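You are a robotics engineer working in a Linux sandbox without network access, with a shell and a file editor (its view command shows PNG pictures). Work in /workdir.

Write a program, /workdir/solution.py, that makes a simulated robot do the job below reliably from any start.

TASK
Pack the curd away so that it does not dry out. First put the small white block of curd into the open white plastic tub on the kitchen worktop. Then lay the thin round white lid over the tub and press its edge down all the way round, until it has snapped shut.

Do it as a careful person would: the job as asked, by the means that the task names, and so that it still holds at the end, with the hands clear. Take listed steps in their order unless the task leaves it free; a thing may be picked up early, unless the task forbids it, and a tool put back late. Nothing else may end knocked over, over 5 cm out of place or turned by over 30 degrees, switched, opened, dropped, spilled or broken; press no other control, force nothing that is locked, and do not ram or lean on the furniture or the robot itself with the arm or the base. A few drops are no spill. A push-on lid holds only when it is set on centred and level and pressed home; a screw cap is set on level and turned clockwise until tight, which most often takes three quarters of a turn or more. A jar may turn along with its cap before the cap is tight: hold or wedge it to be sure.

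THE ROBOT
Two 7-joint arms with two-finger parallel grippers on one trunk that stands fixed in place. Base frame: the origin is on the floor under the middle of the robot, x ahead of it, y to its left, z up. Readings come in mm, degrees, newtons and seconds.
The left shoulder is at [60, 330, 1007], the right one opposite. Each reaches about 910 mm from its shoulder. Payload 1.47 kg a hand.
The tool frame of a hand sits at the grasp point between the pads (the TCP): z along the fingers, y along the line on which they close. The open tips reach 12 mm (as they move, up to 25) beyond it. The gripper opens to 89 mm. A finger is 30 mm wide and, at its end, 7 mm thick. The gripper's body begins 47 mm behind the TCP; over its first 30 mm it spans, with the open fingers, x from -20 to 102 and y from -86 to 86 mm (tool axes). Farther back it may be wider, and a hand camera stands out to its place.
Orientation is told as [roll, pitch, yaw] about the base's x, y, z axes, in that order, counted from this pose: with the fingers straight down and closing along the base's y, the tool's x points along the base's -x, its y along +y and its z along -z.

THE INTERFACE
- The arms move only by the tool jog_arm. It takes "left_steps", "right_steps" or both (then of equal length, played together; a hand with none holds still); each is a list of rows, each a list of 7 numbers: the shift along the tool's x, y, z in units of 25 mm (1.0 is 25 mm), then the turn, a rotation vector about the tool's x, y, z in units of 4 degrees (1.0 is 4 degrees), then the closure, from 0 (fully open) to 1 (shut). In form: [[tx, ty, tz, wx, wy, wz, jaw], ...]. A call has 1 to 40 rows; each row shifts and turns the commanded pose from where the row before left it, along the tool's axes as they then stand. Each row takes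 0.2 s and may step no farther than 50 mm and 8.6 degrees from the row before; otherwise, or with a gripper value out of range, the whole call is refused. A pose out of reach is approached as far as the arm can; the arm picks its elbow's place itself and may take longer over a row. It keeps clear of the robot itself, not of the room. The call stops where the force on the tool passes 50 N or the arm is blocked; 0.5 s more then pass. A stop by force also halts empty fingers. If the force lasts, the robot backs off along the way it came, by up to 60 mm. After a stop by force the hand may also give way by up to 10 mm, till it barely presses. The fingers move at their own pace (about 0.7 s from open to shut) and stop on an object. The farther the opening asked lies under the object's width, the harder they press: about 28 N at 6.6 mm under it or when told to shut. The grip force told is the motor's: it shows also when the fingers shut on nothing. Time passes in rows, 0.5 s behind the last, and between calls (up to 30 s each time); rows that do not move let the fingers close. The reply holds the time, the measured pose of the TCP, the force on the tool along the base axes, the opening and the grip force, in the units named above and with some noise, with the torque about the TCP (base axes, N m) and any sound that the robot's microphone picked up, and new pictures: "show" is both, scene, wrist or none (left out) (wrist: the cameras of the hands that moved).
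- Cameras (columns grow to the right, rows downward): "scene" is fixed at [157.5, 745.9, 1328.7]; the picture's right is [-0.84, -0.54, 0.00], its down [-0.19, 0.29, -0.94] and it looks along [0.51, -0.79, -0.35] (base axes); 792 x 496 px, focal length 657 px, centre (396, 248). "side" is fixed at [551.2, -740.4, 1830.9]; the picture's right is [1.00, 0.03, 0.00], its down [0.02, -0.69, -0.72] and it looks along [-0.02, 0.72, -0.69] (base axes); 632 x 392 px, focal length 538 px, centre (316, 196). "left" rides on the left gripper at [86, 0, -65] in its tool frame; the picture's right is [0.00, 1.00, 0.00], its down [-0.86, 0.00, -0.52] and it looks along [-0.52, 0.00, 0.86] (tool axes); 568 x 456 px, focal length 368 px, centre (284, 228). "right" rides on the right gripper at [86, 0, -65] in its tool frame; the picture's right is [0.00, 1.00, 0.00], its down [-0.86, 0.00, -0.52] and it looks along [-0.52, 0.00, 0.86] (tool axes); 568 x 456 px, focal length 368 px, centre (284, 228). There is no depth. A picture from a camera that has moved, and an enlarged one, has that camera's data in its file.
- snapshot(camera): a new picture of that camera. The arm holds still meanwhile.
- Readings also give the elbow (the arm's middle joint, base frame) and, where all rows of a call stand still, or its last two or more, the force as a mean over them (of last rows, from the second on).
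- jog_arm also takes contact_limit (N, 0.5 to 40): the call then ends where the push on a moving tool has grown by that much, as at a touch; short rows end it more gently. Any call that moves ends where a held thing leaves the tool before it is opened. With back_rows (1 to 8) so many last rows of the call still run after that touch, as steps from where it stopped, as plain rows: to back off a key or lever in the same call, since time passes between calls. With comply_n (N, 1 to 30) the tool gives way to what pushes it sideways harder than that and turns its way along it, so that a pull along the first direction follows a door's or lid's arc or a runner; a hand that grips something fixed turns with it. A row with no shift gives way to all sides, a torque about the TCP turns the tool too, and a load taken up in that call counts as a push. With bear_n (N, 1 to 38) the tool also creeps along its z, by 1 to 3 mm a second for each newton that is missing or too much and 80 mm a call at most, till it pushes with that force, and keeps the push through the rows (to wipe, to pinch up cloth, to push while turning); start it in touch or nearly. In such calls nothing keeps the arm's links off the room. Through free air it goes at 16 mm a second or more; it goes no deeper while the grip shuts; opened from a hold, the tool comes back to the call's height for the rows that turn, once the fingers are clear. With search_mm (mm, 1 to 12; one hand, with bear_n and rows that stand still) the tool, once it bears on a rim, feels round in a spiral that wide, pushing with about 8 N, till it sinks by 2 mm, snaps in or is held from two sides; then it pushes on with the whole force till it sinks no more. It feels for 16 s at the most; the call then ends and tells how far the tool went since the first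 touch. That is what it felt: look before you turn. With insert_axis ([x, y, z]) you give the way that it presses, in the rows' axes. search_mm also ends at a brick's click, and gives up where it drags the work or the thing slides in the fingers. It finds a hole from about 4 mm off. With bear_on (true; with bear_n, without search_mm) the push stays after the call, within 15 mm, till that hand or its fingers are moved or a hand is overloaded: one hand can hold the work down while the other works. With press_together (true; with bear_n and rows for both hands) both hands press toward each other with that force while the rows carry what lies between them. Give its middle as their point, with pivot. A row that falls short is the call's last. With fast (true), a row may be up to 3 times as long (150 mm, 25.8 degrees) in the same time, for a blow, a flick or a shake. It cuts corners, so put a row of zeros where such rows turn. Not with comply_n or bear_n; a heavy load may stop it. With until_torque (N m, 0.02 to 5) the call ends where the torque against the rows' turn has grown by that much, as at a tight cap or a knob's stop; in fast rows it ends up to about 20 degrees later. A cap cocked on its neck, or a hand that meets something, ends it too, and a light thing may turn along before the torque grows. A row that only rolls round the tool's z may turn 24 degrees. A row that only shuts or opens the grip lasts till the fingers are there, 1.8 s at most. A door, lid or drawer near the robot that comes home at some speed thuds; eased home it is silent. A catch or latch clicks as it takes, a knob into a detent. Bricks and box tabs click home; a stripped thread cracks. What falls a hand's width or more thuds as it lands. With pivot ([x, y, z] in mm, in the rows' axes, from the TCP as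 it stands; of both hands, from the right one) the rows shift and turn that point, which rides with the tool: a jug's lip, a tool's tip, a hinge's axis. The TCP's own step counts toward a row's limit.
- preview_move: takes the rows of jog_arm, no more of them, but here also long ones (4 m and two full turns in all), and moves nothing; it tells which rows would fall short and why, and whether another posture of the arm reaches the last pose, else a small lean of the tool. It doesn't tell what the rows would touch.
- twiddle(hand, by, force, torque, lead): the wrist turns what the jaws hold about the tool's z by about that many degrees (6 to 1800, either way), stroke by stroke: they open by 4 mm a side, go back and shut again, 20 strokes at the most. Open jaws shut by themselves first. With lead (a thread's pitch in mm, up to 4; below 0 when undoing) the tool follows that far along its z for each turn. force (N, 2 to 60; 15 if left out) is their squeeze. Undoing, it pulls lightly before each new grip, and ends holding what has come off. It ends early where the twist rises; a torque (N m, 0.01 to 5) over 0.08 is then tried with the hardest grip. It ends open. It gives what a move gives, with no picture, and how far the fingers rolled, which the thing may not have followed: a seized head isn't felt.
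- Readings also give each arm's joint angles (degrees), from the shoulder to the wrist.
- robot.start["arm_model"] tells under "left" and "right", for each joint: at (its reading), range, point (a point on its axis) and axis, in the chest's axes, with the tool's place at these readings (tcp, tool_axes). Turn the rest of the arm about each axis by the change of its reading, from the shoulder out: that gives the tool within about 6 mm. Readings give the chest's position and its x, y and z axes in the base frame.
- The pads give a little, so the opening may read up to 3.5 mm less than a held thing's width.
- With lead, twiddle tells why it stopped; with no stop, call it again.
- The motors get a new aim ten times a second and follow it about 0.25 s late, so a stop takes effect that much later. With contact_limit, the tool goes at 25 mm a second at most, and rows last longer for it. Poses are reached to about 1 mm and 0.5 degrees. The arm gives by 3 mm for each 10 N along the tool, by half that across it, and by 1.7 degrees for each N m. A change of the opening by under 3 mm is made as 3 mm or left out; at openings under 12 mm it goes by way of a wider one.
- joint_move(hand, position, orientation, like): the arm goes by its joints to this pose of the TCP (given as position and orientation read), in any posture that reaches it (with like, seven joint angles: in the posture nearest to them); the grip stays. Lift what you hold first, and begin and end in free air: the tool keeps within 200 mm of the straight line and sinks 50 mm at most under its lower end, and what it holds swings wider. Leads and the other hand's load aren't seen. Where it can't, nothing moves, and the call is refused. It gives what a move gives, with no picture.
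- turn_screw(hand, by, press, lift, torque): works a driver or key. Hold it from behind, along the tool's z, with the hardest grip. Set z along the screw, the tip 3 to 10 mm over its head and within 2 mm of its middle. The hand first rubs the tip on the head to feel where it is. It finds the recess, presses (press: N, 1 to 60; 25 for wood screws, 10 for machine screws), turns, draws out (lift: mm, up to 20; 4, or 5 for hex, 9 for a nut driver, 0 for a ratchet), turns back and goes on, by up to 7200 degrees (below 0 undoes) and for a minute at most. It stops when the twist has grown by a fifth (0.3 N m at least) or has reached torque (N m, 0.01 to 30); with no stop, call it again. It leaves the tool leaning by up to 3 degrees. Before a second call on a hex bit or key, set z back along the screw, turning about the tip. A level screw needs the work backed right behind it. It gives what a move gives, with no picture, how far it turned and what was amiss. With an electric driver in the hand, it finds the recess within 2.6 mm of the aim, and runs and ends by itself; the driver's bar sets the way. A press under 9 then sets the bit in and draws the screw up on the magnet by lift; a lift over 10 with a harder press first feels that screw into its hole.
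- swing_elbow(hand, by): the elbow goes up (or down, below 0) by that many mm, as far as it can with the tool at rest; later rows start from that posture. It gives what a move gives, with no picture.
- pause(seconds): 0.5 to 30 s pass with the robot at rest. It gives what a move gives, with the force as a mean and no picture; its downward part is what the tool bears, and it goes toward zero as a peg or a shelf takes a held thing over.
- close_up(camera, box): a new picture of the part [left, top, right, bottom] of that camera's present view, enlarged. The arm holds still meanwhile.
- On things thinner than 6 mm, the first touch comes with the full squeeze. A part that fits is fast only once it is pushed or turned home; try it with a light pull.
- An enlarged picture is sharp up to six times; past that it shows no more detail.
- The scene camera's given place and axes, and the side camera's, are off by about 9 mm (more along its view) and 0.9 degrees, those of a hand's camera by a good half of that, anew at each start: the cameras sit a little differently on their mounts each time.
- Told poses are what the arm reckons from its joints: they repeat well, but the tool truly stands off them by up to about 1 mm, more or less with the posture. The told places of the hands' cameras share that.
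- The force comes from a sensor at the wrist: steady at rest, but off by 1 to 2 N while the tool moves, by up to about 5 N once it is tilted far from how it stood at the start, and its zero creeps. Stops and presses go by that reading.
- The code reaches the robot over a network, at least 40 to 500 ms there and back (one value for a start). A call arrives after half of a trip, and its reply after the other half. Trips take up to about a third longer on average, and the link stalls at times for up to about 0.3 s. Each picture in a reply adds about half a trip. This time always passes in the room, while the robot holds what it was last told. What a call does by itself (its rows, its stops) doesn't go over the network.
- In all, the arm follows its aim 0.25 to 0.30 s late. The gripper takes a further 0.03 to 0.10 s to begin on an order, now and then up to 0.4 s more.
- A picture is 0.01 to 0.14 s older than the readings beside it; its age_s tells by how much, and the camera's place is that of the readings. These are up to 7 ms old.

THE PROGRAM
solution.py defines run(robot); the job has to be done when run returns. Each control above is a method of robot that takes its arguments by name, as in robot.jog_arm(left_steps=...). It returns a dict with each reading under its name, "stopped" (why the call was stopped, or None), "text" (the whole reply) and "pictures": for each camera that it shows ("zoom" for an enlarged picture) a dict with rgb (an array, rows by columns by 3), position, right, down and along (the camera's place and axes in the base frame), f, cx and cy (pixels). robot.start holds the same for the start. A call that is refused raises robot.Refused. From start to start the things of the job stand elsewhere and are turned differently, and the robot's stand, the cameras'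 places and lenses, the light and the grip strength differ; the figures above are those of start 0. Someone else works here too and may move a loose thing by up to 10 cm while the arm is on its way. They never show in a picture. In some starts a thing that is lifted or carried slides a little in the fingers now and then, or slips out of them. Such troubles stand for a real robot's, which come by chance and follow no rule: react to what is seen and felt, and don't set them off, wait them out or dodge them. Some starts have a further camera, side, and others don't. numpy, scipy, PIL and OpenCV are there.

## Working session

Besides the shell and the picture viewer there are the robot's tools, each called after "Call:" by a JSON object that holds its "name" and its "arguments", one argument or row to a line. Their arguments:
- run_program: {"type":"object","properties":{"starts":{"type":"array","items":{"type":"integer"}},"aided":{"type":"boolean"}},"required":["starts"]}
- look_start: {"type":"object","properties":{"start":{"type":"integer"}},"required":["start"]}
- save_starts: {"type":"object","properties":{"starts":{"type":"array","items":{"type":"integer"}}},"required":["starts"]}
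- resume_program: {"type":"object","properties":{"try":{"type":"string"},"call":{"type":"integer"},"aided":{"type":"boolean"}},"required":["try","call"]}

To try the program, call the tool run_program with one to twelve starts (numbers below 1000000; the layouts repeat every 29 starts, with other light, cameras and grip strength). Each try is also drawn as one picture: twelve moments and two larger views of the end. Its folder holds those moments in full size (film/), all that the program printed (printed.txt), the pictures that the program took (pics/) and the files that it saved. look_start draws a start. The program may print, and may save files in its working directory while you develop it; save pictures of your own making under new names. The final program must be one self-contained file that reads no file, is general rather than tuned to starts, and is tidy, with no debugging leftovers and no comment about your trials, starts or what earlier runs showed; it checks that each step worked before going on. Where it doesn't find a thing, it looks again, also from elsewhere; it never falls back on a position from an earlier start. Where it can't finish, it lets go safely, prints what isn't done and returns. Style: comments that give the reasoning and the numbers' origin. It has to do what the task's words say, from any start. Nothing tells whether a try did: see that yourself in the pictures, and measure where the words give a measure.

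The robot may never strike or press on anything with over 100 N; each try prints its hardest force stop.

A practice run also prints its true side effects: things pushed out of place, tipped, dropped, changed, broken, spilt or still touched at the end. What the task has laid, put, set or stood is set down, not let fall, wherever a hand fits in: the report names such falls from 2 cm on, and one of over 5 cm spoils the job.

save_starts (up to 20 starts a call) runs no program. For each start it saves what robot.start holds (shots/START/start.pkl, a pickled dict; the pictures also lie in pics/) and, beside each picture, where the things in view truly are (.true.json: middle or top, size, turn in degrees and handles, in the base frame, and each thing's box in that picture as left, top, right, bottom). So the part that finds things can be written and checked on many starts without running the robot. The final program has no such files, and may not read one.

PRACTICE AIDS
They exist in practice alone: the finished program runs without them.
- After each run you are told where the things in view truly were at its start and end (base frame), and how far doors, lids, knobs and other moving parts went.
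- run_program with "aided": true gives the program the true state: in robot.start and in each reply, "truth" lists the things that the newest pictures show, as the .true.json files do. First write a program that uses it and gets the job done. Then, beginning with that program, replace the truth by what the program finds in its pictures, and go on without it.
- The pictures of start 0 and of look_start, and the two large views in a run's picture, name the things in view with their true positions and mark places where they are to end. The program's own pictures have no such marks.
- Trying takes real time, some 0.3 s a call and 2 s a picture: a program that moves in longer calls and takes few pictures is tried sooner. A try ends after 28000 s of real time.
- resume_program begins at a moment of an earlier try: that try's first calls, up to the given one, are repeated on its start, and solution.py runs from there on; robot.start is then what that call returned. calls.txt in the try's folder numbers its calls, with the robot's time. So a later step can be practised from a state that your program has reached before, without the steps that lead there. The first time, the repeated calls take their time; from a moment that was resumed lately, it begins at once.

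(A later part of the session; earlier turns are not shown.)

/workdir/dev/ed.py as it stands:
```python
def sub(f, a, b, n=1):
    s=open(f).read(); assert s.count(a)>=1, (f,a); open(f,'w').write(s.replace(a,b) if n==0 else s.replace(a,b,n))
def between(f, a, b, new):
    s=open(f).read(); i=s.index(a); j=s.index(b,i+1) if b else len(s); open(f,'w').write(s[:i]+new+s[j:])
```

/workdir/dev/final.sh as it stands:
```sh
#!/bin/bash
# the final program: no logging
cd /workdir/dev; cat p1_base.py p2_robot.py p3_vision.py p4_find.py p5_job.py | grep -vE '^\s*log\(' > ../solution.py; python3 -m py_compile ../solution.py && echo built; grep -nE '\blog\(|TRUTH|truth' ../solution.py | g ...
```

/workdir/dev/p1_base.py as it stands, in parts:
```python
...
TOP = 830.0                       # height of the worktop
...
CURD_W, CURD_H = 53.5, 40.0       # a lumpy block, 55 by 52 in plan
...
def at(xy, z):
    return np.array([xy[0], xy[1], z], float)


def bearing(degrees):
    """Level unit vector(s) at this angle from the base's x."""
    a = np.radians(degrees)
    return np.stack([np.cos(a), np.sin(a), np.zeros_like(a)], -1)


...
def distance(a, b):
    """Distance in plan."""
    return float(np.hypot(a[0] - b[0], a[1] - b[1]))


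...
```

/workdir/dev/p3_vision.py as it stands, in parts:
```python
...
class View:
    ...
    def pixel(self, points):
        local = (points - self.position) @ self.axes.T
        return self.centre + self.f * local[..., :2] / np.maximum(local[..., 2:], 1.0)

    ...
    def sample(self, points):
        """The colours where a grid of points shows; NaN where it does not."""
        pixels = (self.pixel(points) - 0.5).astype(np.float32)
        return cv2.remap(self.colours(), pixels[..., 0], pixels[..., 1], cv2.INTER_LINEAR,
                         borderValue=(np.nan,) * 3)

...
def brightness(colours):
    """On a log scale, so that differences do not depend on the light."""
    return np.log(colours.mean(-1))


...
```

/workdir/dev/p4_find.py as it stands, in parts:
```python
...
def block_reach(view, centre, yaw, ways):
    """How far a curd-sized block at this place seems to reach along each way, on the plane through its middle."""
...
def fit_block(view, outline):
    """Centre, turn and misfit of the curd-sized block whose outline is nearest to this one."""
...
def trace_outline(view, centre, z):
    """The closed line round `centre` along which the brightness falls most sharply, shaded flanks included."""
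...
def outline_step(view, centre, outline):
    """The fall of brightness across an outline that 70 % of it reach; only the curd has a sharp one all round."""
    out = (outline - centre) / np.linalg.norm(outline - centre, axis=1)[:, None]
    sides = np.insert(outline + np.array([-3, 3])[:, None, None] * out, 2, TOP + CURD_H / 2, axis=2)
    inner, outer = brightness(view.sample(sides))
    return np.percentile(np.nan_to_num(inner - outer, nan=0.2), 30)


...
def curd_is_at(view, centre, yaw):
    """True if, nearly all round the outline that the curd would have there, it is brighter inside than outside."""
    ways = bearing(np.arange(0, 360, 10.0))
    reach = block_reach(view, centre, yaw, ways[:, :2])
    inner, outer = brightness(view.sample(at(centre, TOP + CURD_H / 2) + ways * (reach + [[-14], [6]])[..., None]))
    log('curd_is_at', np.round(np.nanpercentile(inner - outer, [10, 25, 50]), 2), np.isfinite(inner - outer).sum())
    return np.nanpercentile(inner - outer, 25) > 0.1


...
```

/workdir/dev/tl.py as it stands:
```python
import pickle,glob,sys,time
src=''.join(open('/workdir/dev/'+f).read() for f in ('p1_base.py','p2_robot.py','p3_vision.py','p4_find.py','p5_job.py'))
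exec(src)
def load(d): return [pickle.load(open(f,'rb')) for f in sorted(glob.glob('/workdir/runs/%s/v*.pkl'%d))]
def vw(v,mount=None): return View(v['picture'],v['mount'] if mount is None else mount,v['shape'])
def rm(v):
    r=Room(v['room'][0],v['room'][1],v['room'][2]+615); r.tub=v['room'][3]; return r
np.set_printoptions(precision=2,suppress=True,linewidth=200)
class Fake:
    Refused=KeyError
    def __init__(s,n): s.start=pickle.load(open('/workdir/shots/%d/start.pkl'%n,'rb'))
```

```bash
cd /workdir/dev; grep -vE 'look>|^ +q ' ../runs/067_start1020/log.txt | cut -c1-160 | head -50
```

```text
relief 0.0108257494866848 False [0. 0.]
8 pack_curd>make_way>grip l t72 p 722.2,89.8,1040.8 o -0.4,63.3,179.9 F -1.7,2.2,0.2 w 0.0 ff 23.0  | ock 888.0,91.0,850.0 t0 y-17.0 | tub 575.0,26.0,891.0 t0 y
9 pack_curd>make_way>transfer l t74 p 823.5,85.9,921.7 o -20.5,54.6,165.4 F -1.7,1.9,0.3 w 0.0 ff 22.3  | ock 888.0,91.0,850.0 t0 y-17.0 | tub 575.0,26.0,891.0 
10 touch_down>move>line l t75 p 903.0,85.9,904.8 o -20.2,54.5,166.0 F -2.0,1.9,0.0 w 0.0 ff 22.6  | ock 888.0,91.0,850.0 t0 y-17.0 | tub 575.0,26.0,891.0 t0 y18
12 make_way>touch_down>line l t81 p 904.4,85.9,888.5 o -20.3,54.6,165.9 F -1.3,1.9,0.9 w 0.0 ff 22.5 STOP | ock 888.0,91.0,849.0 t1 y-17.0 | tub 575.0,26.0,891.
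13 make_way>shift>line l t86 p 824.7,86.3,890.5 o -20.3,54.7,165.8 F -1.2,1.7,1.2 w 0.0 ff 22.7  | ock 816.0,98.0,849.0 t1 y-27.0 | tub 575.0,26.0,891.0 t0 y180
14 make_way>move>line l t87 p 823.7,86.0,920.4 o -20.2,54.6,165.9 F -1.5,2.0,0.4 w 0.0 ff 22.6  | ock 816.0,98.0,850.0 t0 y-27.0 | tub 575.0,26.0,891.0 t0 y180.
relief 0.010863438248634338 False [0. 0.]
23 pack_curd>take_curd>grip l t99 p 744.4,98.5,1092.2 o -0.3,39.1,179.7 F -1.4,1.3,0.0 w 88.8 ff 0.1  | ock 816.0,98.0,850.0 t0 y-27.0 | tub 575.0,26.0,891.0 t0
24 pack_curd>take_curd>transfer l t100 p 718.9,98.6,1162.4 o -0.3,39.1,179.7 F -1.2,0.9,0.2 w 88.8 ff 0.0  | ock 816.0,98.0,850.0 t0 y-27.0 | tub 575.0,26.0,891
25 pack_curd>take_curd>transfer l t103 p 778.4,70.1,922.7 o -11.6,-31.4,57.1 F -0.6,0.9,0.2 w 88.8 ff 0.2  | ock 816.0,98.0,850.0 t0 y-27.0 | tub 575.0,26.0,891
26 take_curd>move>line l t104 p 788.3,77.8,904.7 o -11.8,-31.4,57.2 F -0.6,0.8,0.0 w 88.8 ff 0.1  | ock 816.0,98.0,850.0 t0 y-27.0 | tub 575.0,26.0,891.0 t0 y18
27 pack_curd>take_curd>picture l t104 p 788.3,77.8,904.7 o -11.8,-31.4,57.2 F -0.6,0.8,0.0 w 88.8 ff 0.1  | ock 816.0,98.0,850.0 t0 y-27.0 | tub 575.0,26.0,891.
curd_is_at [-0.23  0.04  0.31] 36
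FAILED the curd is no longer where it was
28 back_off>shift>line l t106 p 756.8,55.2,964.1 o -11.9,-31.4,57.3 F -0.9,1.0,0.1 w 88.8 ff 0.0  | ock 816.0,98.0,850.0 t0 y-27.0 | tub 575.0,26.0,891.0 t0 y18
relief 0.010704193264245987 False [0. 0.]
34 pack_curd>take_curd>grip l t114 p 742.7,98.5,1092.2 o 0.2,39.0,179.9 F -1.1,1.1,0.3 w 88.8 ff 0.0  | ock 816.0,98.0,850.0 t0 y-27.0 | tub 575.0,26.0,891.0 t0
35 pack_curd>take_curd>transfer l t116 p 718.2,99.2,1160.8 o 0.2,39.0,179.9 F -1.3,1.2,0.3 w 88.8 ff 0.0  | ock 816.0,98.0,850.0 t0 y-27.0 | tub 575.0,26.0,891.
36 pack_curd>take_curd>transfer l t120 p 779.7,67.7,923.9 o -12.1,-31.5,60.3 F -0.6,1.1,0.3 w 88.8 ff 0.0  | ock 816.0,98.0,850.0 t0 y-27.0 | tub 575.0,26.0,891
37 take_curd>move>line l t121 p 789.4,75.7,902.4 o -11.4,-31.3,60.0 F -0.5,0.7,0.0 w 88.8 ff 0.2  | ock 816.0,98.0,850.0 t0 y-27.0 | tub 575.0,26.0,891.0 t0 y18
38 pack_curd>take_curd>picture l t121 p 789.4,75.7,902.4 o -11.4,-31.3,60.0 F -0.5,0.7,0.0 w 88.8 ff 0.2  | ock 816.0,98.0,850.0 t0 y-27.0 | tub 575.0,26.0,891.
curd_is_at [-0.2  -0.02  0.24] 36
39 pack_curd>take_curd>line l t125 p 809.8,90.4,865.3 o -12.0,-31.5,60.3 F -0.7,0.9,0.3 w 88.8 ff 0.1  | ock 816.0,98.0,850.0 t0 y-27.0 | tub 575.0,26.0,891.0 t
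40 take_curd>squeeze_curd>grip l t126 p 809.9,90.5,865.4 o -12.0,-31.5,60.3 F -0.8,0.8,0.4 w 66.9 ff 0.0  | ock 816.0,98.0,850.0 t0 y-27.0 | tub 575.0,26.0,891.
41 take_curd>squeeze_curd>grip l t128 p 809.7,90.3,865.0 o -12.0,-31.5,60.3 F -0.4,0.6,1.0 w 51.3 ff 1.4 STOP | ock 818.0,97.0,850.0 t1 y-29.0 | tub 575.0,26.0,
   >> ['stopped in row 3 (left hand): the held thing left the tool; the commanded pose is now the measured one']
squeeze 58.512372842456784 50.512372842456784 1.7666666666666666
45 take_curd>move>line l t132 p 810.1,91.6,879.5 o -12.0,-31.4,60.3 F -0.8,0.9,-0.9 w 50.7 ff 1.3  | ock 818.0,98.0,864.0 t1 y-29.0 | tub 575.0,26.0,891.0 t0 y1
46 take_curd>move>line l t135 p 759.6,90.8,1021.2 o -12.0,-31.4,60.3 F -0.5,0.9,-1.0 w 50.7 ff 2.2  | ock 768.0,97.0,1006.0 t1 y-29.0 | tub 575.0,26.0,891.0 t0 
47 lower_curd>move>line l t139 p 575.3,25.1,1029.8 o -0.1,-0.2,53.9 F 0.0,-0.3,-1.1 w 50.7 ff 1.5  | ock 576.0,26.0,1011.0 t33 y-35.0 | tub 575.0,26.0,891.0 t0 
48 pack_curd>lower_curd>line l t141 p 575.9,26.2,1007.5 o 0.2,0.4,53.9 F 0.0,-0.1,-1.5 w 50.7 ff 1.4  | ock 576.0,27.0,989.0 t34 y-35.0 | tub 575.0,26.0,891.0 t
49 pack_curd>lower_curd>picture l t141 p 575.9,26.2,1007.5 o 0.2,0.4,53.9 F 0.0,-0.1,-1.5 w 50.7 ff 1.4  | ock 576.0,27.0,988.0 t34 y-35.0 | tub 575.0,26.0,891.
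rim [0.8005231 0.1034127] 0.6 0.9962652554753264
50 pack_curd>lower_curd>line l t144 p 575.7,26.0,951.5 o 0.0,-0.2,54.0 F 0.1,-0.2,-1.1 w 50.7 ff 1.6  | ock 576.0,27.0,932.0 t33 y-35.0 | tub 575.0,26.0,891.0 t
51 pack_curd>lower_curd>picture l t144 p 575.7,26.0,951.5 o 0.0,-0.2,54.0 F 0.1,-0.2,-1.1 w 50.7 ff 1.6  | ock 576.0,27.0,932.0 t33 y-35.0 | tub 575.0,26.0,891.
rim [1.21998181 0.08525243] 0.5833333333333334 0.9975939503648246
52 pack_curd>lower_curd>line l t147 p 575.8,25.5,915.7 o 0.0,-0.2,54.0 F 0.0,-0.2,-1.3 w 50.7 ff 1.5  | ock 576.0,26.0,897.0 t33 y-35.0 | tub 575.0,26.0,891.0 t
53 pack_curd>lower_curd>grip l t148 p 575.6,25.1,916.1 o -0.1,0.1,54.3 F 0.3,-0.4,-0.2 w 54.0 ff 0.1  | ock 554.0,22.0,854.0 t0 y-32.0 | tub 575.0,26.0,891.0 t0
54 pack_curd>lower_curd>grip l t149 p 575.6,25.2,916.1 o -0.1,0.1,54.3 F 0.2,-0.3,-0.2 w 56.7 ff 0.1  | ock 554.0,22.0,854.0 t0 y-32.0 | tub 575.0,26.0,891.0 t0
55 pack_curd>lower_curd>grip l t150 p 575.6,25.1,916.1 o -0.1,0.1,54.3 F 0.3,-0.3,-0.2 w 60.0 ff 0.1  | ock 554.0,22.0,854.0 t0 y-32.0 | tub 575.0,26.0,891.0 t0
56 lower_curd>move>line l t153 p 575.2,25.3,1029.9 o -0.1,0.1,54.2 F 0.1,0.0,0.0 w 60.0 ff 0.0  | ock 554.0,22.0,854.0 t0 y-32.0 | tub 575.0,26.0,891.0 t0 y180.
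relief 0.08287575840950012 False [0. 0.]
```

```bash
cd /workdir/dev; cat > t45.py <<'E'
from tl import *
import warnings; warnings.simplefilter('ignore')
rows=[];ims=[]
for f in sorted(glob.glob('/workdir/runs/0[56]*_start*/v*.pkl')):
    if int(f[-7:-4])>140: continue
    v=pickle.load(open(f,'rb'))
    if 'take_curd' not in v.get('who','') or not v.get('truth') or v.get('curd') is None: continue
    t=v['truth']['curd block']; view=vw(v); c=v['curd']; yaw=t['yaw']%90
    moved=distance(t['centre'],c)
    ways = bearing(np.arange(0, 360, 10.0))
    reach = block_reach(view, c, yaw, ways[:, :2])
    pts=at(c, TOP + CURD_H / 2) + ways * (reach + [[-14], [6]])[..., None]
    inner, outer = brightness(view.sample(pts))
    p=np.nanpercentile(inner-outer,[25,50])
    o=trace_outline(view,c,850); cc,yy,mis=fit_block(view,o); st=outline_step(view,cc,o)
    rows.append((f[14:],moved,*p,distance(cc,c),mis,st,np.degrees(np.arccos(min(1,-v['pose'][1][2,2])))))
    if moved<10 and p[0]<0.1 and len(ims)<6:
        im=v['picture']['rgb'].copy()
        for q in view.pixel(pts).reshape(-1,2): cv2.circle(im,tuple(int(x) for x in q),2,(255,0,0),-1)
        ims.append(im)
A=np.array([r[1:] for r in rows]); still=A[:,0]<10
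print(len(A),still.sum())
print('still',np.percentile(A[still],[0,5,50,95,100],axis=0).round(2))
print('moved',np.percentile(A[~still],[0,5,50,95,100],axis=0).round(2))
for r in rows:
    if r[1]<10 and r[2]<0.12 or r[1]>=10 and r[2]>0.0: print(r[0],np.round(r[1:],2))
while len(ims)%3: ims.append(ims[0]*0)
cv2.imwrite('/tmp/a.png',cv2.resize(np.vstack([np.hstack(ims[i:i+3]) for i in range(0,len(ims),3)]),None,fx=.7,fy=.7)[...,::-1])
E
python3 t45.py
```

```text
83 65
still [[ 0.24 -0.09 -0.02  0.45  1.51  0.    0.  ]
 [ 0.6  -0.04  0.1   0.6   1.73  0.03  0.  ]
 [ 1.59  0.27  0.46  1.84  2.05  0.35  7.8 ]
 [ 3.03  0.48  0.7  69.19 37.18  0.58 44.99]
 [ 3.82  0.6   0.76 88.13 49.23  0.64 48.1 ]]
moved [[51.68 -0.29 -0.15  0.65  3.25 -0.08  0.1 ]
 [55.02 -0.28 -0.08  1.47  4.1  -0.05  0.21]
 [74.74 -0.1  -0.01  6.82  7.04 -0.01  7.95]
 [96.84  0.01  0.07 20.44 12.74  0.01 26.74]
 [98.27  0.03  0.08 23.87 13.46  0.04 33.21]]
056_start3/v029.pkl [1.12 0.09 0.2  0.85 2.16 0.16 0.3 ]
056_start3/v037.pkl [1.02 0.09 0.19 1.39 2.2  0.21 0.4 ]
060_start4/v030.pkl [0.93 0.09 0.24 1.62 2.45 0.2  0.14]
065_start1017/v030.pkl [ 0.66  0.1   0.48  2.54  2.08  0.18 15.9 ]
065_start1017/v040.pkl [ 0.85  0.09  0.49  2.77  2.05  0.18 15.7 ]
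065_start1018/v029.pkl [3.17 0.09 0.23 1.2  2.05 0.14 0.22]
065_start1018/v037.pkl [2.93 0.1  0.22 0.67 1.9  0.15 0.45]
065_start1019/v030.pkl [98.27  0.01  0.05  4.14  6.82  0.    0.41]
065_start1021/v043.pkl [ 2.84 -0.07  0.07 80.27 43.21  0.01 47.9 ]
065_start1021/v052.pkl [ 2.97 -0.06  0.07 82.81 44.18  0.01 47.9 ]
065_start1021/v094.pkl [ 3.03 -0.09 -0.02 88.13 49.23  0.01 48.1 ]
065_start1021/v136.pkl [ 3.17 -0.05  0.01 84.23 45.2   0.   48.1 ]
065_start1023/v031.pkl [93.14  0.03  0.08  6.31  6.1   0.    0.22]
067_start1020/v027.pkl [ 1.7   0.04  0.31 22.77 12.5   0.07 33.33]
067_start1020/v038.pkl [ 1.63 -0.02  0.24 24.88 13.05  0.17 33.11]
```

View /tmp/a.png

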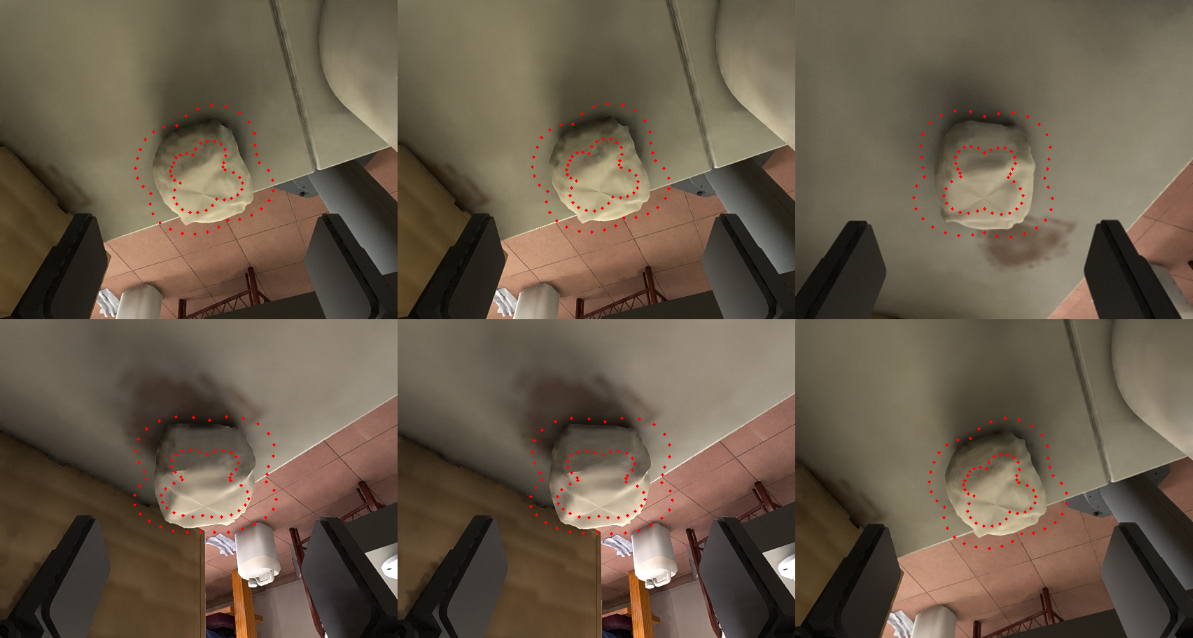

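```bash
cd /workdir/dev; cat > /tmp/x.py <<'E'
from ed import *
sub('p4_find.py','return np.nanpercentile(inner - outer, 25) > 0.1','return np.nanmedian(inner - outer) > 0.14    # the flank toward the camera lies in shade')
sub('p4_find.py','True if, nearly all round the outline','True if, along most of the outline')
E
PYTHONPATH=. python3 /tmp/x.py
./final.sh; awk 'length>120' ../solution.py | wc -l; wc -l ../solution.py; cat end.sh
```

```text
built
6
1600 ../solution.py
#!/bin/bash
# end.sh RUNGLOB : true end state, snaps, failures
cd /workdir/runs; for d in $1; do echo "$d: $(grep -E 'cap [0-9]' $d/log.txt | tail -1 | sed -E 's/^[^|]*\|//; s/\.0\b//g; s/ y[-0-9.]+//g' | cut -c1-200) snaps $(grep -c 'heard.*snap' $d/log.txt) seats $(grep -c 'seat_lid>rub' $d/log.txt) | $(grep -E '^FAILED' $d/log.txt | cut -c8-60 | tr '\n' ';') $(grep -E '^   >>' $d/log.txt | grep -v snap | grep -v 'has grown\|a touch\|push on the tool\|bear' | cut -c7-70 | sort | uniq -c | tr '\n' ';' | cut -c1-${2:-200})"; done
```

Call:
{"name": "run_program", "arguments": {
  "starts": [3001,3002,3003,3004,3005,3006,3007,3008,3009,3010,3011,3012]
}}

```text
start 3001: the program ran to its end; ended at 522 s after 253 calls; force stops 0; side effects: none; picture: runs/068_start3001/film.png
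truly, at the start (base frame, mm): curd block middle [628.0, 113.0, 850.0], turned -68.0 degrees; cream tub middle [626.0, -28.0, 891.0], turned -176.0 degrees
truly, at the end (base frame, mm): curd block middle [633.0, -26.0, 854.0], turned -36.0 degrees; cream tub middle [621.0, -48.0, 891.0], turned -163.0 degrees; honey jar lid middle [610.0, 389.0, 936.0], turned -120.0 degrees; honey jar middle [610.0, 389.0, 883.0], turned -120.0 degrees; low crate middle [635.0, 479.0, 915.0], turned -90.0 degrees
truly, parts that move: stereo tuning knob turns from 0 (shut) to 270 (open) degrees: 0 at the start, 0 to 0 on the way, 0 at the end; far cassette flap turns from 0 (shut) to 38 (open) degrees: -0 at the start, -0 to -0 on the way, -0 at the end; stereo volume knob turns from 0 (shut) to 240 (open) degrees: 0 at the start, 0 to 0 on the way, 0 at the end; far kitchen drawer slides from 0 (shut) to 343 (open) mm: 0 at the start, 0 to 0 on the way, 0 at the end; stereo power knob turns from 0 (shut) to 70 (open) degrees: 0 at the start, 0 to 0 on the way, 0 at the end; near cassette flap turns from 0 (shut) to 38 (open) degrees: -0 at the start, -0 to -0 on the way, -0 at the end; middle kitchen drawer slides from 0 (shut) to 343 (open) mm: 0 at the start, 0 to 0 on the way, 0 at the end; near kitchen drawer slides from 0 (shut) to 343 (open) mm: 0 at the start, 0 to 0 on the way, 0 at the end
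Trying again: what the left hand held slipped out.
The curd is in the tub; the lid has snapped shut and is pressed down all the way round.

start 3002: the program ran to its end; ended at 534 s after 252 calls; force stops 0; side effects: none; picture: runs/068_start3002/film.png
truly, at the start (base frame, mm): curd block middle [791.0, 89.0, 850.0], turned -37.0 degrees; cream tub middle [633.0, 80.0, 891.0], turned -30.0 degrees; stereo tuning knob middle [777.0, 203.0, 1020.0], turned to 0.0 degrees (shut 0.0, open 270.0)
truly, at the end (base frame, mm): curd block middle [628.0, 83.0, 859.0], turned 155.0 degrees; cream tub middle [625.0, 93.0, 891.0], turned -52.0 degrees; stereo power knob middle [777.0, 393.0, 1020.0], turned to 0.0 degrees (shut 0.0, open 70.0); stereo volume knob middle [778.0, 298.0, 1020.0], turned to 0.0 degrees (shut 0.0, open 240.0)
truly, parts that move: stereo tuning knob turns from 0 (shut) to 270 (open) degrees: 0 at the start, 0 to 0 on the way, 0 at the end; far kitchen drawer slides from 0 (shut) to 343 (open) mm: 0 at the start, 0 to 0 on the way, 0 at the end; stereo volume knob turns from 0 (shut) to 240 (open) degrees: 0 at the start, 0 to 0 on the way, 0 at the end; far cassette flap turns from 0 (shut) to 38 (open) degrees: -0 at the start, -0 to -0 on the way, -0 at the end; stereo power knob turns from 0 (shut) to 70 (open) degrees: 0 at the start, 0 to 0 on the way, 0 at the end; near cassette flap turns from 0 (shut) to 38 (open) degrees: -0 at the start, -0 to -0 on the way, -0 at the end; middle kitchen drawer slides from 0 (shut) to 343 (open) mm: 0 at the start, 0 to 0 on the way, 0 at the end; near kitchen drawer slides from 0 (shut) to 343 (open) mm: 0 at the start, 0 to 0 on the way, 0 at the end
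Trying again: what the left hand held slipped out.
The curd is in the tub; the lid has snapped shut and is pressed down all the way round.

start 3003: the program ran to its end; ended at 339 s after 175 calls; force stops 0; side effects: none; picture: runs/068_start3003/film.png
truly, at the start (base frame, mm): curd block middle [712.0, 261.0, 850.0], turned 171.0 degrees; cream tub middle [701.0, 24.0, 891.0], turned 98.0 degrees
truly, at the end (base frame, mm): curd block middle [704.0, 23.0, 854.0], turned -112.0 degrees; cream tub middle [700.0, 22.0, 891.0], turned 99.0 degrees; honey jar lid middle [660.0, 533.0, 936.0], turned -120.0 degrees; honey jar middle [660.0, 533.0, 883.0], turned -120.0 degrees
truly, parts that move: stereo tuning knob turns from 0 (shut) to 270 (open) degrees: 0 at the start, 0 to 0 on the way, 0 at the end; stereo volume knob turns from 0 (shut) to 240 (open) degrees: 0 at the start, 0 to 0 on the way, 0 at the end; far cassette flap turns from 0 (shut) to 38 (open) degrees: -0 at the start, -0 to -0 on the way, -0 at the end; stereo power knob turns from 0 (shut) to 70 (open) degrees: 0 at the start, 0 to 0 on the way, 0 at the end; near cassette flap turns from 0 (shut) to 38 (open) degrees: -0 at the start, -0 to -0 on the way, -0 at the end; middle kitchen drawer slides from 0 (shut) to 343 (open) mm: 0 at the start, 0 to 0 on the way, 0 at the end; far kitchen drawer slides from 0 (shut) to 343 (open) mm: 0 at the start, 0 to 0 on the way, 0 at the end
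Trying again: the curd is no longer where it was.
The curd is in the tub; the lid has snapped shut and is pressed down all the way round.

start 3004: the program ran to its end; ended at 380 s after 196 calls; force stops 0; side effects: none; picture: runs/068_start3004/film.png
truly, at the start (base frame, mm): curd block middle [719.0, 370.0, 850.0], turned -168.0 degrees; cream tub middle [676.0, 33.0, 891.0], turned 80.0 degrees; cream tub cap middle [630.0, -150.0, 835.0], turned 180.0 degrees
truly, at the end (base frame, mm): curd block middle [672.0, 20.0, 854.0], turned -167.0 degrees; cream tub middle [674.0, 29.0, 891.0], turned 78.0 degrees; honey jar lid middle [610.0, 557.0, 936.0], turned -120.0 degrees; honey jar middle [610.0, 557.0, 883.0], turned -120.0 degrees; stereo power knob middle [777.0, 432.0, 1020.0], turned to 0.0 degrees (shut 0.0, open 70.0); stereo volume knob middle [778.0, 337.0, 1020.0], turned to 0.0 degrees (shut 0.0, open 240.0); low crate middle [635.0, 647.0, 915.0], turned -90.0 degrees
truly, parts that move: far kitchen drawer slides from 0 (shut) to 343 (open) mm: 0 at the start, 0 to 0 on the way, 0 at the end; stereo tuning knob turns from 0 (shut) to 270 (open) degrees: 0 at the start, 0 to 0 on the way, 0 at the end; stereo volume knob turns from 0 (shut) to 240 (open) degrees: 0 at the start, 0 to 0 on the way, 0 at the end; far cassette flap turns from 0 (shut) to 38 (open) degrees: -0 at the start, -0 to -0 on the way, -0 at the end; stereo power knob turns from 0 (shut) to 70 (open) degrees: 0 at the start, 0 to 0 on the way, 0 at the end; near cassette flap turns from 0 (shut) to 38 (open) degrees: -0 at the start, -0 to -0 on the way, -0 at the end; middle kitchen drawer slides from 0 (shut) to 343 (open) mm: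 0 at the start, 0 to 0 on the way, 0 at the end
The curd is in the tub; the lid has snapped shut and is pressed down all the way round.

start 3005: the program ran to its end; ended at 304 s after 157 calls; force stops 0; side effects: none; picture: runs/068_start3005/film.png
truly, at the start (base frame, mm): curd block middle [740.0, 283.0, 850.0], turned -176.0 degrees; cream tub middle [611.0, 156.0, 891.0], turned -73.0 degrees; stereo tuning knob middle [777.0, 235.0, 1020.0], turned to 0.0 degrees (shut 0.0, open 270.0); stereo volume knob middle [778.0, 330.0, 1020.0], turned to 0.0 degrees (shut 0.0, open 240.0)
truly, at the end (base frame, mm): curd block middle [614.0, 143.0, 854.0], turned -166.0 degrees; cream tub middle [611.0, 154.0, 891.0], turned -72.0 degrees; honey jar lid middle [610.0, 550.0, 936.0], turned -120.0 degrees; honey jar middle [610.0, 550.0, 883.0], turned -120.0 degrees; stereo power knob middle [777.0, 425.0, 1020.0], turned to 0.0 degrees (shut 0.0, open 70.0); stereo volume knob middle [778.0, 330.0, 1020.0], turned to 0.0 degrees (shut 0.0, open 240.0); cream tub cap middle [611.0, 154.0, 951.0], turned 179.0 degrees; low crate middle [635.0, 640.0, 915.0], turned -90.0 degrees
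truly, parts that move: stereo tuning knob turns from 0 (shut) to 270 (open) degrees: 0 at the start, 0 to 0 on the way, 0 at the end; stereo volume knob turns from 0 (shut) to 240 (open) degrees: 0 at the start, 0 to 0 on the way, 0 at the end; far kitchen drawer slides from 0 (shut) to 343 (open) mm: 0 at the start, 0 to 0 on the way, 0 at the end; far cassette flap turns from 0 (shut) to 38 (open) degrees: -0 at the start, -0 to -0 on the way, -0 at the end; stereo power knob turns from 0 (shut) to 70 (open) degrees: 0 at the start, 0 to 0 on the way, 0 at the end; near cassette flap turns from 0 (shut) to 38 (open) degrees: -0 at the start, -0 to -0 on the way, -0 at the end; middle kitchen drawer slides from 0 (shut) to 343 (open) mm: 0 at the start, 0 to 0 on the way, 0 at the end
The curd is in the tub; the lid has snapped shut and is pressed down all the way round.

start 3006: the program ran to its end; ended at 337 s after 175 calls; force stops 0; side effects: none; picture: runs/068_start3006/film.png
truly, at the start (base frame, mm): curd block middle [682.0, 324.0, 850.0], turned 53.0 degrees; cream tub middle [669.0, 157.0, 891.0], turned -34.0 degrees
truly, at the end (base frame, mm): curd block middle [682.0, 151.0, 854.0], turned 51.0 degrees; cream tub middle [670.0, 157.0, 891.0], turned -33.0 degrees; honey jar lid middle [610.0, 511.0, 936.0], turned -120.0 degrees; stereo power knob middle [777.0, 386.0, 1020.0], turned to 0.0 degrees (shut 0.0, open 70.0); low crate middle [635.0, 601.0, 915.0], turned -90.0 degrees; stereo volume knob middle [778.0, 291.0, 1020.0], turned to 0.0 degrees (shut 0.0, open 240.0)
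truly, parts that move: far kitchen drawer slides from 0 (shut) to 343 (open) mm: 0 at the start, 0 to 0 on the way, 0 at the end; stereo tuning knob turns from 0 (shut) to 270 (open) degrees: 0 at the start, 0 to 0 on the way, 0 at the end; stereo volume knob turns from 0 (shut) to 240 (open) degrees: 0 at the start, 0 to 0 on the way, 0 at the end; stereo power knob turns from 0 (shut) to 70 (open) degrees: 0 at the start, 0 to 0 on the way, 0 at the end; far cassette flap turns from 0 (shut) to 38 (open) degrees: -0 at the start, -0 to -0 on the way, -0 at the end; near cassette flap turns from 0 (shut) to 38 (open) degrees: -0 at the start, -0 to -0 on the way, -0 at the end; middle kitchen drawer slides from 0 (shut) to 343 (open) mm: 0 at the start, 0 to 0 on the way, 0 at the end
Trying again: the curd is no longer where it was.
The curd is in the tub; the lid has snapped shut and is pressed down all the way round.

start 3007: the program ran to its end; ended at 347 s after 172 calls; force stops 0; side effects: none; picture: runs/068_start3007/film.png
truly, at the start (base frame, mm): curd block middle [707.0, 321.0, 850.0], turned 149.0 degrees; cream tub middle [821.0, 145.0, 891.0], turned -117.0 degrees; honey jar lid middle [660.0, 616.0, 936.0], turned -120.0 degrees
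truly, at the end (base frame, mm): curd block middle [803.0, 142.0, 854.0], turned -117.0 degrees; cream tub middle [795.0, 139.0, 891.0], turned -119.0 degrees; honey jar lid middle [660.0, 616.0, 936.0], turned -120.0 degrees; honey jar middle [660.0, 616.0, 883.0], turned -120.0 degrees
truly, parts that move: far kitchen drawer slides from 0 (shut) to 343 (open) mm: 0 at the start, 0 to 0 on the way, 0 at the end; stereo tuning knob turns from 0 (shut) to 270 (open) degrees: 0 at the start, 0 to 0 on the way, 0 at the end; stereo volume knob turns from 0 (shut) to 240 (open) degrees: 0 at the start, 0 to 0 on the way, 0 at the end; far cassette flap turns from 0 (shut) to 38 (open) degrees: -0 at the start, -0 to -0 on the way, -0 at the end; stereo power knob turns from 0 (shut) to 70 (open) degrees: 0 at the start, 0 to 0 on the way, 0 at the end; near cassette flap turns from 0 (shut) to 38 (open) degrees: -0 at the start, -0 to -0 on the way, -0 at the end; middle kitchen drawer slides from 0 (shut) to 343 (open) mm: 0 at the start, 0 to 0 on the way, 0 at the end; near kitchen drawer slides from 0 (shut) to 343 (open) mm: 0 at the start, 0 to 0 on the way, 0 at the end
The curd is in the tub; the lid has snapped shut and is pressed down all the way round.

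start 3008: the program ran to its end; ended at 377 s after 196 calls; force stops 0; side effects: none; picture: runs/068_start3008/film.png
truly, at the start (base frame, mm): curd block middle [638.0, 276.0, 850.0], turned -101.0 degrees; cream tub middle [640.0, 50.0, 891.0], turned -76.0 degrees; cream tub cap middle [630.0, -150.0, 835.0], turned 180.0 degrees
truly, at the end (base frame, mm): curd block middle [656.0, 50.0, 854.0], turned -109.0 degrees; cream tub middle [640.0, 49.0, 891.0], turned -80.0 degrees; honey jar lid middle [610.0, 456.0, 936.0], turned -120.0 degrees; honey jar middle [610.0, 456.0, 883.0], turned -120.0 degrees; low crate middle [635.0, 546.0, 915.0], turned -90.0 degrees; stereo power knob middle [777.0, 331.0, 1020.0], turned to 0.0 degrees (shut 0.0, open 70.0)
truly, parts that move: stereo tuning knob turns from 0 (shut) to 270 (open) degrees: 0 at the start, 0 to 0 on the way, 0 at the end; far kitchen drawer slides from 0 (shut) to 343 (open) mm: 0 at the start, 0 to 0 on the way, 0 at the end; stereo volume knob turns from 0 (shut) to 240 (open) degrees: 0 at the start, 0 to 0 on the way, 0 at the end; stereo power knob turns from 0 (shut) to 70 (open) degrees: 0 at the start, 0 to 0 on the way, 0 at the end; far cassette flap turns from 0 (shut) to 38 (open) degrees: -0 at the start, -0 to -0 on the way, -0 at the end; near cassette flap turns from 0 (shut) to 38 (open) degrees: -0 at the start, -0 to -0 on the way, -0 at the end; middle kitchen drawer slides from 0 (shut) to 343 (open) mm: 0 at the start, 0 to 0 on the way, 0 at the end; near kitchen drawer slides from 0 (shut) to 343 (open) mm: 0 at the start, 0 to 0 on the way, 0 at the end
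The curd is in the tub; the lid has snapped shut and is pressed down all the way round.

start 3009: the program ran to its end; ended at 365 s after 180 calls; force stops 0; side effects: none; picture: runs/068_start3009/film.png
truly, at the start (base frame, mm): curd block middle [604.0, 265.0, 850.0], turned -160.0 degrees; cream tub middle [677.0, 33.0, 891.0], turned 15.0 degrees; honey jar lid middle [610.0, 442.0, 936.0], turned -120.0 degrees
truly, at the end (base frame, mm): curd block middle [688.0, 28.0, 854.0], turned -176.0 degrees; cream tub middle [676.0, 32.0, 891.0], turned 16.0 degrees; honey jar lid middle [610.0, 442.0, 936.0], turned -120.0 degrees; honey jar middle [610.0, 442.0, 883.0], turned -120.0 degrees; low crate middle [635.0, 532.0, 915.0], turned -90.0 degrees; stereo power knob middle [777.0, 317.0, 1020.0], turned to 0.0 degrees (shut 0.0, open 70.0)
truly, parts that move: stereo tuning knob turns from 0 (shut) to 270 (open) degrees: 0 at the start, 0 to 0 on the way, 0 at the end; stereo volume knob turns from 0 (shut) to 240 (open) degrees: 0 at the start, 0 to 0 on the way, 0 at the end; stereo power knob turns from 0 (shut) to 70 (open) degrees: 0 at the start, 0 to 0 on the way, 0 at the end; far cassette flap turns from 0 (shut) to 38 (open) degrees: -0 at the start, -0 to -0 on the way, -0 at the end; near cassette flap turns from 0 (shut) to 38 (open) degrees: -0 at the start, -0 to -0 on the way, -0 at the end; middle kitchen drawer slides from 0 (shut) to 343 (open) mm: 0 at the start, 0 to 0 on the way, 0 at the end; far kitchen drawer slides from 0 (shut) to 343 (open) mm: 0 at the start, 0 to 0 on the way, 0 at the end; near kitchen drawer slides from 0 (shut) to 343 (open) mm: 0 at the start, 0 to 0 on the way, 0 at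 the end
Trying again: the curd is no longer where it was.
The curd is in the tub; the lid has snapped shut and is pressed down all the way round.

start 3010: the program ran to its end; ended at 318 s after 171 calls; force stops 0; side effects: none; picture: runs/068_start3010/film.png
truly, at the start (base frame, mm): curd block middle [554.0, 315.0, 850.0], turned 37.0 degrees; cream tub middle [650.0, 158.0, 891.0], turned -163.0 degrees; cream tub cap middle [630.0, -100.0, 835.0], turned 180.0 degrees
truly, at the end (base frame, mm): curd block middle [666.0, 150.0, 854.0], turned 39.0 degrees; cream tub middle [651.0, 156.0, 891.0], turned -162.0 degrees; honey jar lid middle [610.0, 598.0, 936.0], turned -120.0 degrees; honey jar middle [610.0, 598.0, 883.0], turned -120.0 degrees; stereo power knob middle [777.0, 473.0, 1020.0], turned to 0.0 degrees (shut 0.0, open 70.0); stereo volume knob middle [777.0, 378.0, 1020.0], turned to 0.0 degrees (shut 0.0, open 240.0); stereo tuning knob middle [777.0, 283.0, 1020.0], turned to 0.0 degrees (shut 0.0, open 270.0)
truly, parts that move: far kitchen drawer slides from 0 (shut) to 343 (open) mm: 0 at the start, 0 to 0 on the way, 0 at the end; stereo tuning knob turns from 0 (shut) to 270 (open) degrees: 0 at the start, 0 to 0 on the way, 0 at the end; stereo volume knob turns from 0 (shut) to 240 (open) degrees: 0 at the start, 0 to 0 on the way, 0 at the end; far cassette flap turns from 0 (shut) to 38 (open) degrees: -0 at the start, -0 to -0 on the way, -0 at the end; stereo power knob turns from 0 (shut) to 70 (open) degrees: 0 at the start, 0 to 0 on the way, 0 at the end; near cassette flap turns from 0 (shut) to 38 (open) degrees: -0 at the start, -0 to -0 on the way, -0 at the end; middle kitchen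 drawer slides from 0 (shut) to 343 (open) mm: 0 at the start, 0 to 0 on the way, 0 at the end; near kitchen drawer slides from 0 (shut) to 343 (open) mm: 0 at the start, 0 to 0 on the way, 0 at the end
Trying again: the curd is no longer where it was.
The curd is in the tub; the lid has snapped shut and is pressed down all the way round.

start 3011: the program ran to its end; ended at 361 s after 185 calls; force stops 0; side effects: none; picture: runs/068_start3011/film.png
truly, at the start (base frame, mm): curd block middle [695.0, 307.0, 850.0], turned 100.0 degrees; cheese tub top [712.0, 11.0, 834.0], turned 0.0 degrees; cream tub middle [712.0, 11.0, 891.0], turned 0.0 degrees; honey jar lid middle [610.0, 499.0, 936.0], turned -120.0 degrees; honey jar middle [610.0, 499.0, 883.0], turned -120.0 degrees
truly, at the end (base frame, mm): curd block middle [734.0, 19.0, 854.0], turned 86.0 degrees; cheese tub top [713.0, 12.0, 834.0], turned 0.0 degrees; cream tub middle [713.0, 12.0, 891.0], turned 0.0 degrees; honey jar lid middle [610.0, 499.0, 936.0], turned -120.0 degrees; honey jar middle [610.0, 499.0, 883.0], turned -120.0 degrees; low crate middle [635.0, 589.0, 915.0], turned -90.0 degrees; stereo power knob middle [777.0, 374.0, 1020.0], turned to 0.0 degrees (shut 0.0, open 70.0); stereo volume knob middle [777.0, 279.0, 1020.0], turned to 0.0 degrees (shut 0.0, open 240.0)
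truly, parts that move: far kitchen drawer slides from 0 (shut) to 343 (open) mm: 0 at the start, 0 to 0 on the way, 0 at the end; stereo tuning knob turns from 0 (shut) to 270 (open) degrees: 0 at the start, 0 to 0 on the way, 0 at the end; stereo volume knob turns from 0 (shut) to 240 (open) degrees: 0 at the start, 0 to 0 on the way, 0 at the end; stereo power knob turns from 0 (shut) to 70 (open) degrees: 0 at the start, 0 to 0 on the way, 0 at the end; far cassette flap turns from 0 (shut) to 38 (open) degrees: -0 at the start, -0 to -0 on the way, -0 at the end; near cassette flap turns from 0 (shut) to 38 (open) degrees: -0 at the start, -0 to -0 on the way, -0 at the end; middle kitchen drawer slides from 0 (shut) to 343 (open) mm: 0 at the start, 0 to 0 on the way, 0 at the end; near kitchen drawer slides from 0 (shut) to 343 (open) mm: 0 at the start, 0 to 0 on the way, 0 at the end
Trying again: what the left hand held slipped out.
The curd is in the tub; the lid has snapped shut and is pressed down all the way round.

start 3012: the program ran to its end; ended at 339 s after 166 calls; force stops 0; side effects: none; picture: runs/068_start3012/film.png
truly, at the start (base frame, mm): curd block middle [749.0, 269.0, 850.0], turned -62.0 degrees; cream tub middle [728.0, 44.0, 891.0], turned -171.0 degrees
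truly, at the end (base frame, mm): curd block middle [743.0, 48.0, 854.0], turned -82.0 degrees; cream tub middle [726.0, 45.0, 891.0], turned -171.0 degrees; honey jar lid middle [660.0, 493.0, 936.0], turned -120.0 degrees; honey jar middle [660.0, 493.0, 883.0], turned -120.0 degrees; low crate middle [685.0, 583.0, 915.0], turned -90.0 degrees
truly, parts that move: stereo tuning knob turns from 0 (shut) to 270 (open) degrees: 0 at the start, 0 to 0 on the way, 0 at the end; stereo volume knob turns from 0 (shut) to 240 (open) degrees: 0 at the start, 0 to 0 on the way, 0 at the end; stereo power knob turns from 0 (shut) to 70 (open) degrees: 0 at the start, 0 to 0 on the way, 0 at the end; far cassette flap turns from 0 (shut) to 38 (open) degrees: -0 at the start, -0 to -0 on the way, -0 at the end; near cassette flap turns from 0 (shut) to 38 (open) degrees: -0 at the start, -0 to -0 on the way, -0 at the end; middle kitchen drawer slides from 0 (shut) to 343 (open) mm: 0 at the start, 0 to 0 on the way, 0 at the end; far kitchen drawer slides from 0 (shut) to 343 (open) mm: 0 at the start, 0 to 0 on the way, 0 at the end; near kitchen drawer slides from 0 (shut) to 343 (open) mm: 0 at the start, 0 to 0 on the way, 0 at the end
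The curd is in the tub; the lid has snapped shut and is pressed down all the way round.
```

View /workdir/runs/068_start3002/film.png

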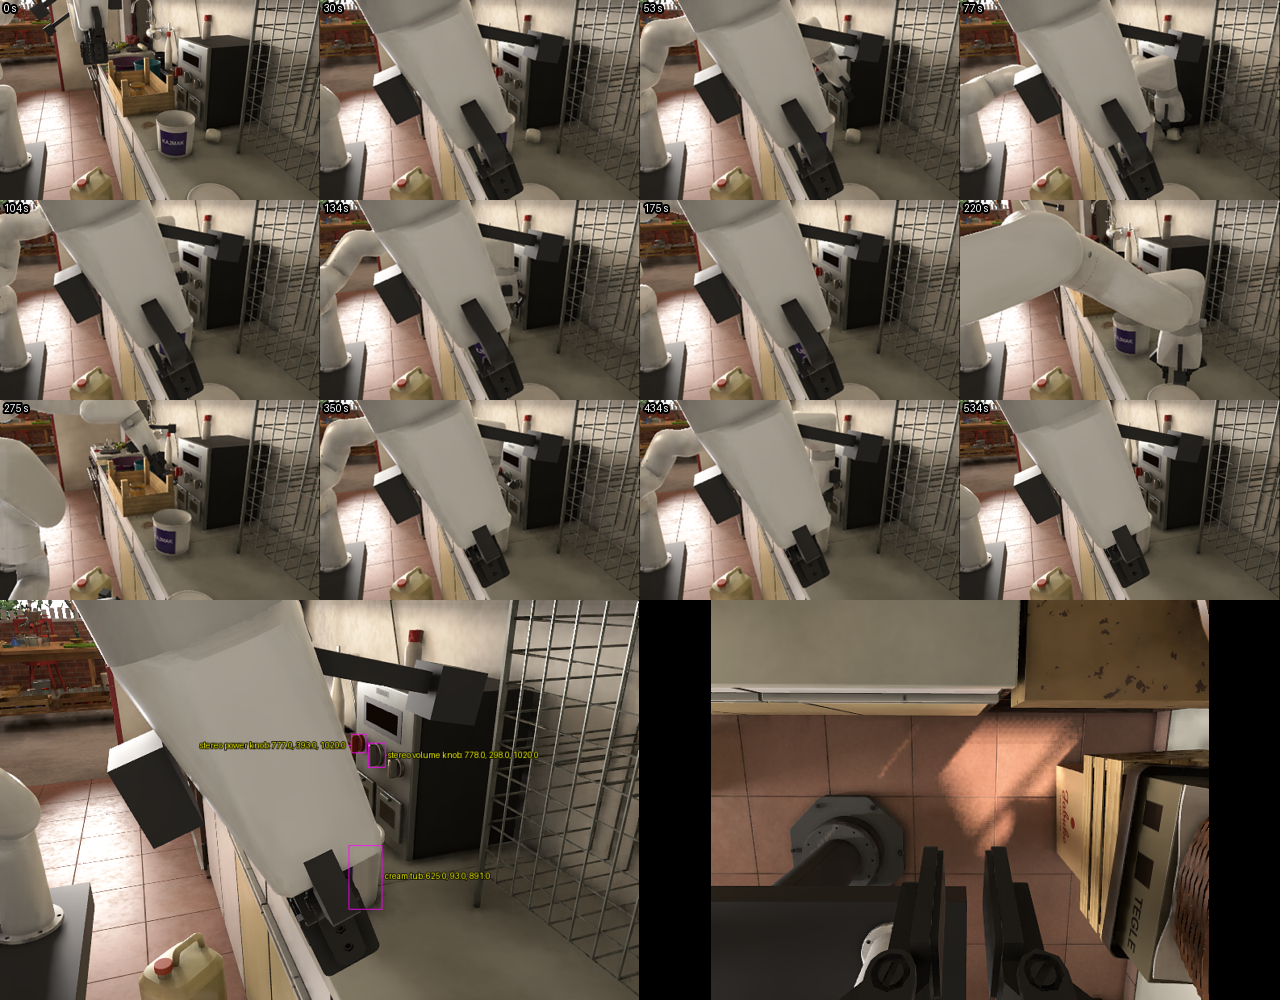

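```bash
cd /workdir/runs; ls 068_start3002 068_start3002/film; head -5 068_start3002/calls.txt | cut -c1-300; for s in 068_start30*; do echo $s $(grep -c bear_n $s/calls.txt) $(grep -c -i snap\\b $s/calls.txt); done
```

```text
068_start3002:
calls.txt
film
film.png
pics
printed.txt
solution.py

068_start3002/film:
00_0s.png
01_30s.png
02_53s.png
03_77s.png
04_104s.png
05_134s.png
06_175s.png
07_220s.png
08_275s.png
09_350s.png
10_434s.png
11_534s.png
1 4.3 s joint_move
2 4.7 s snapshot
3 9.1 s joint_move
4 9.5 s snapshot
5 13.0 s joint_move
068_start3001 0 0
068_start3002 0 0
068_start3003 0 0
068_start3004 0 0
068_start3005 0 0
068_start3006 0 0
068_start3007 0 0
068_start3008 0 0
068_start3009 0 0
068_start3010 0 0
068_start3011 0 0
068_start3012 0 0
```

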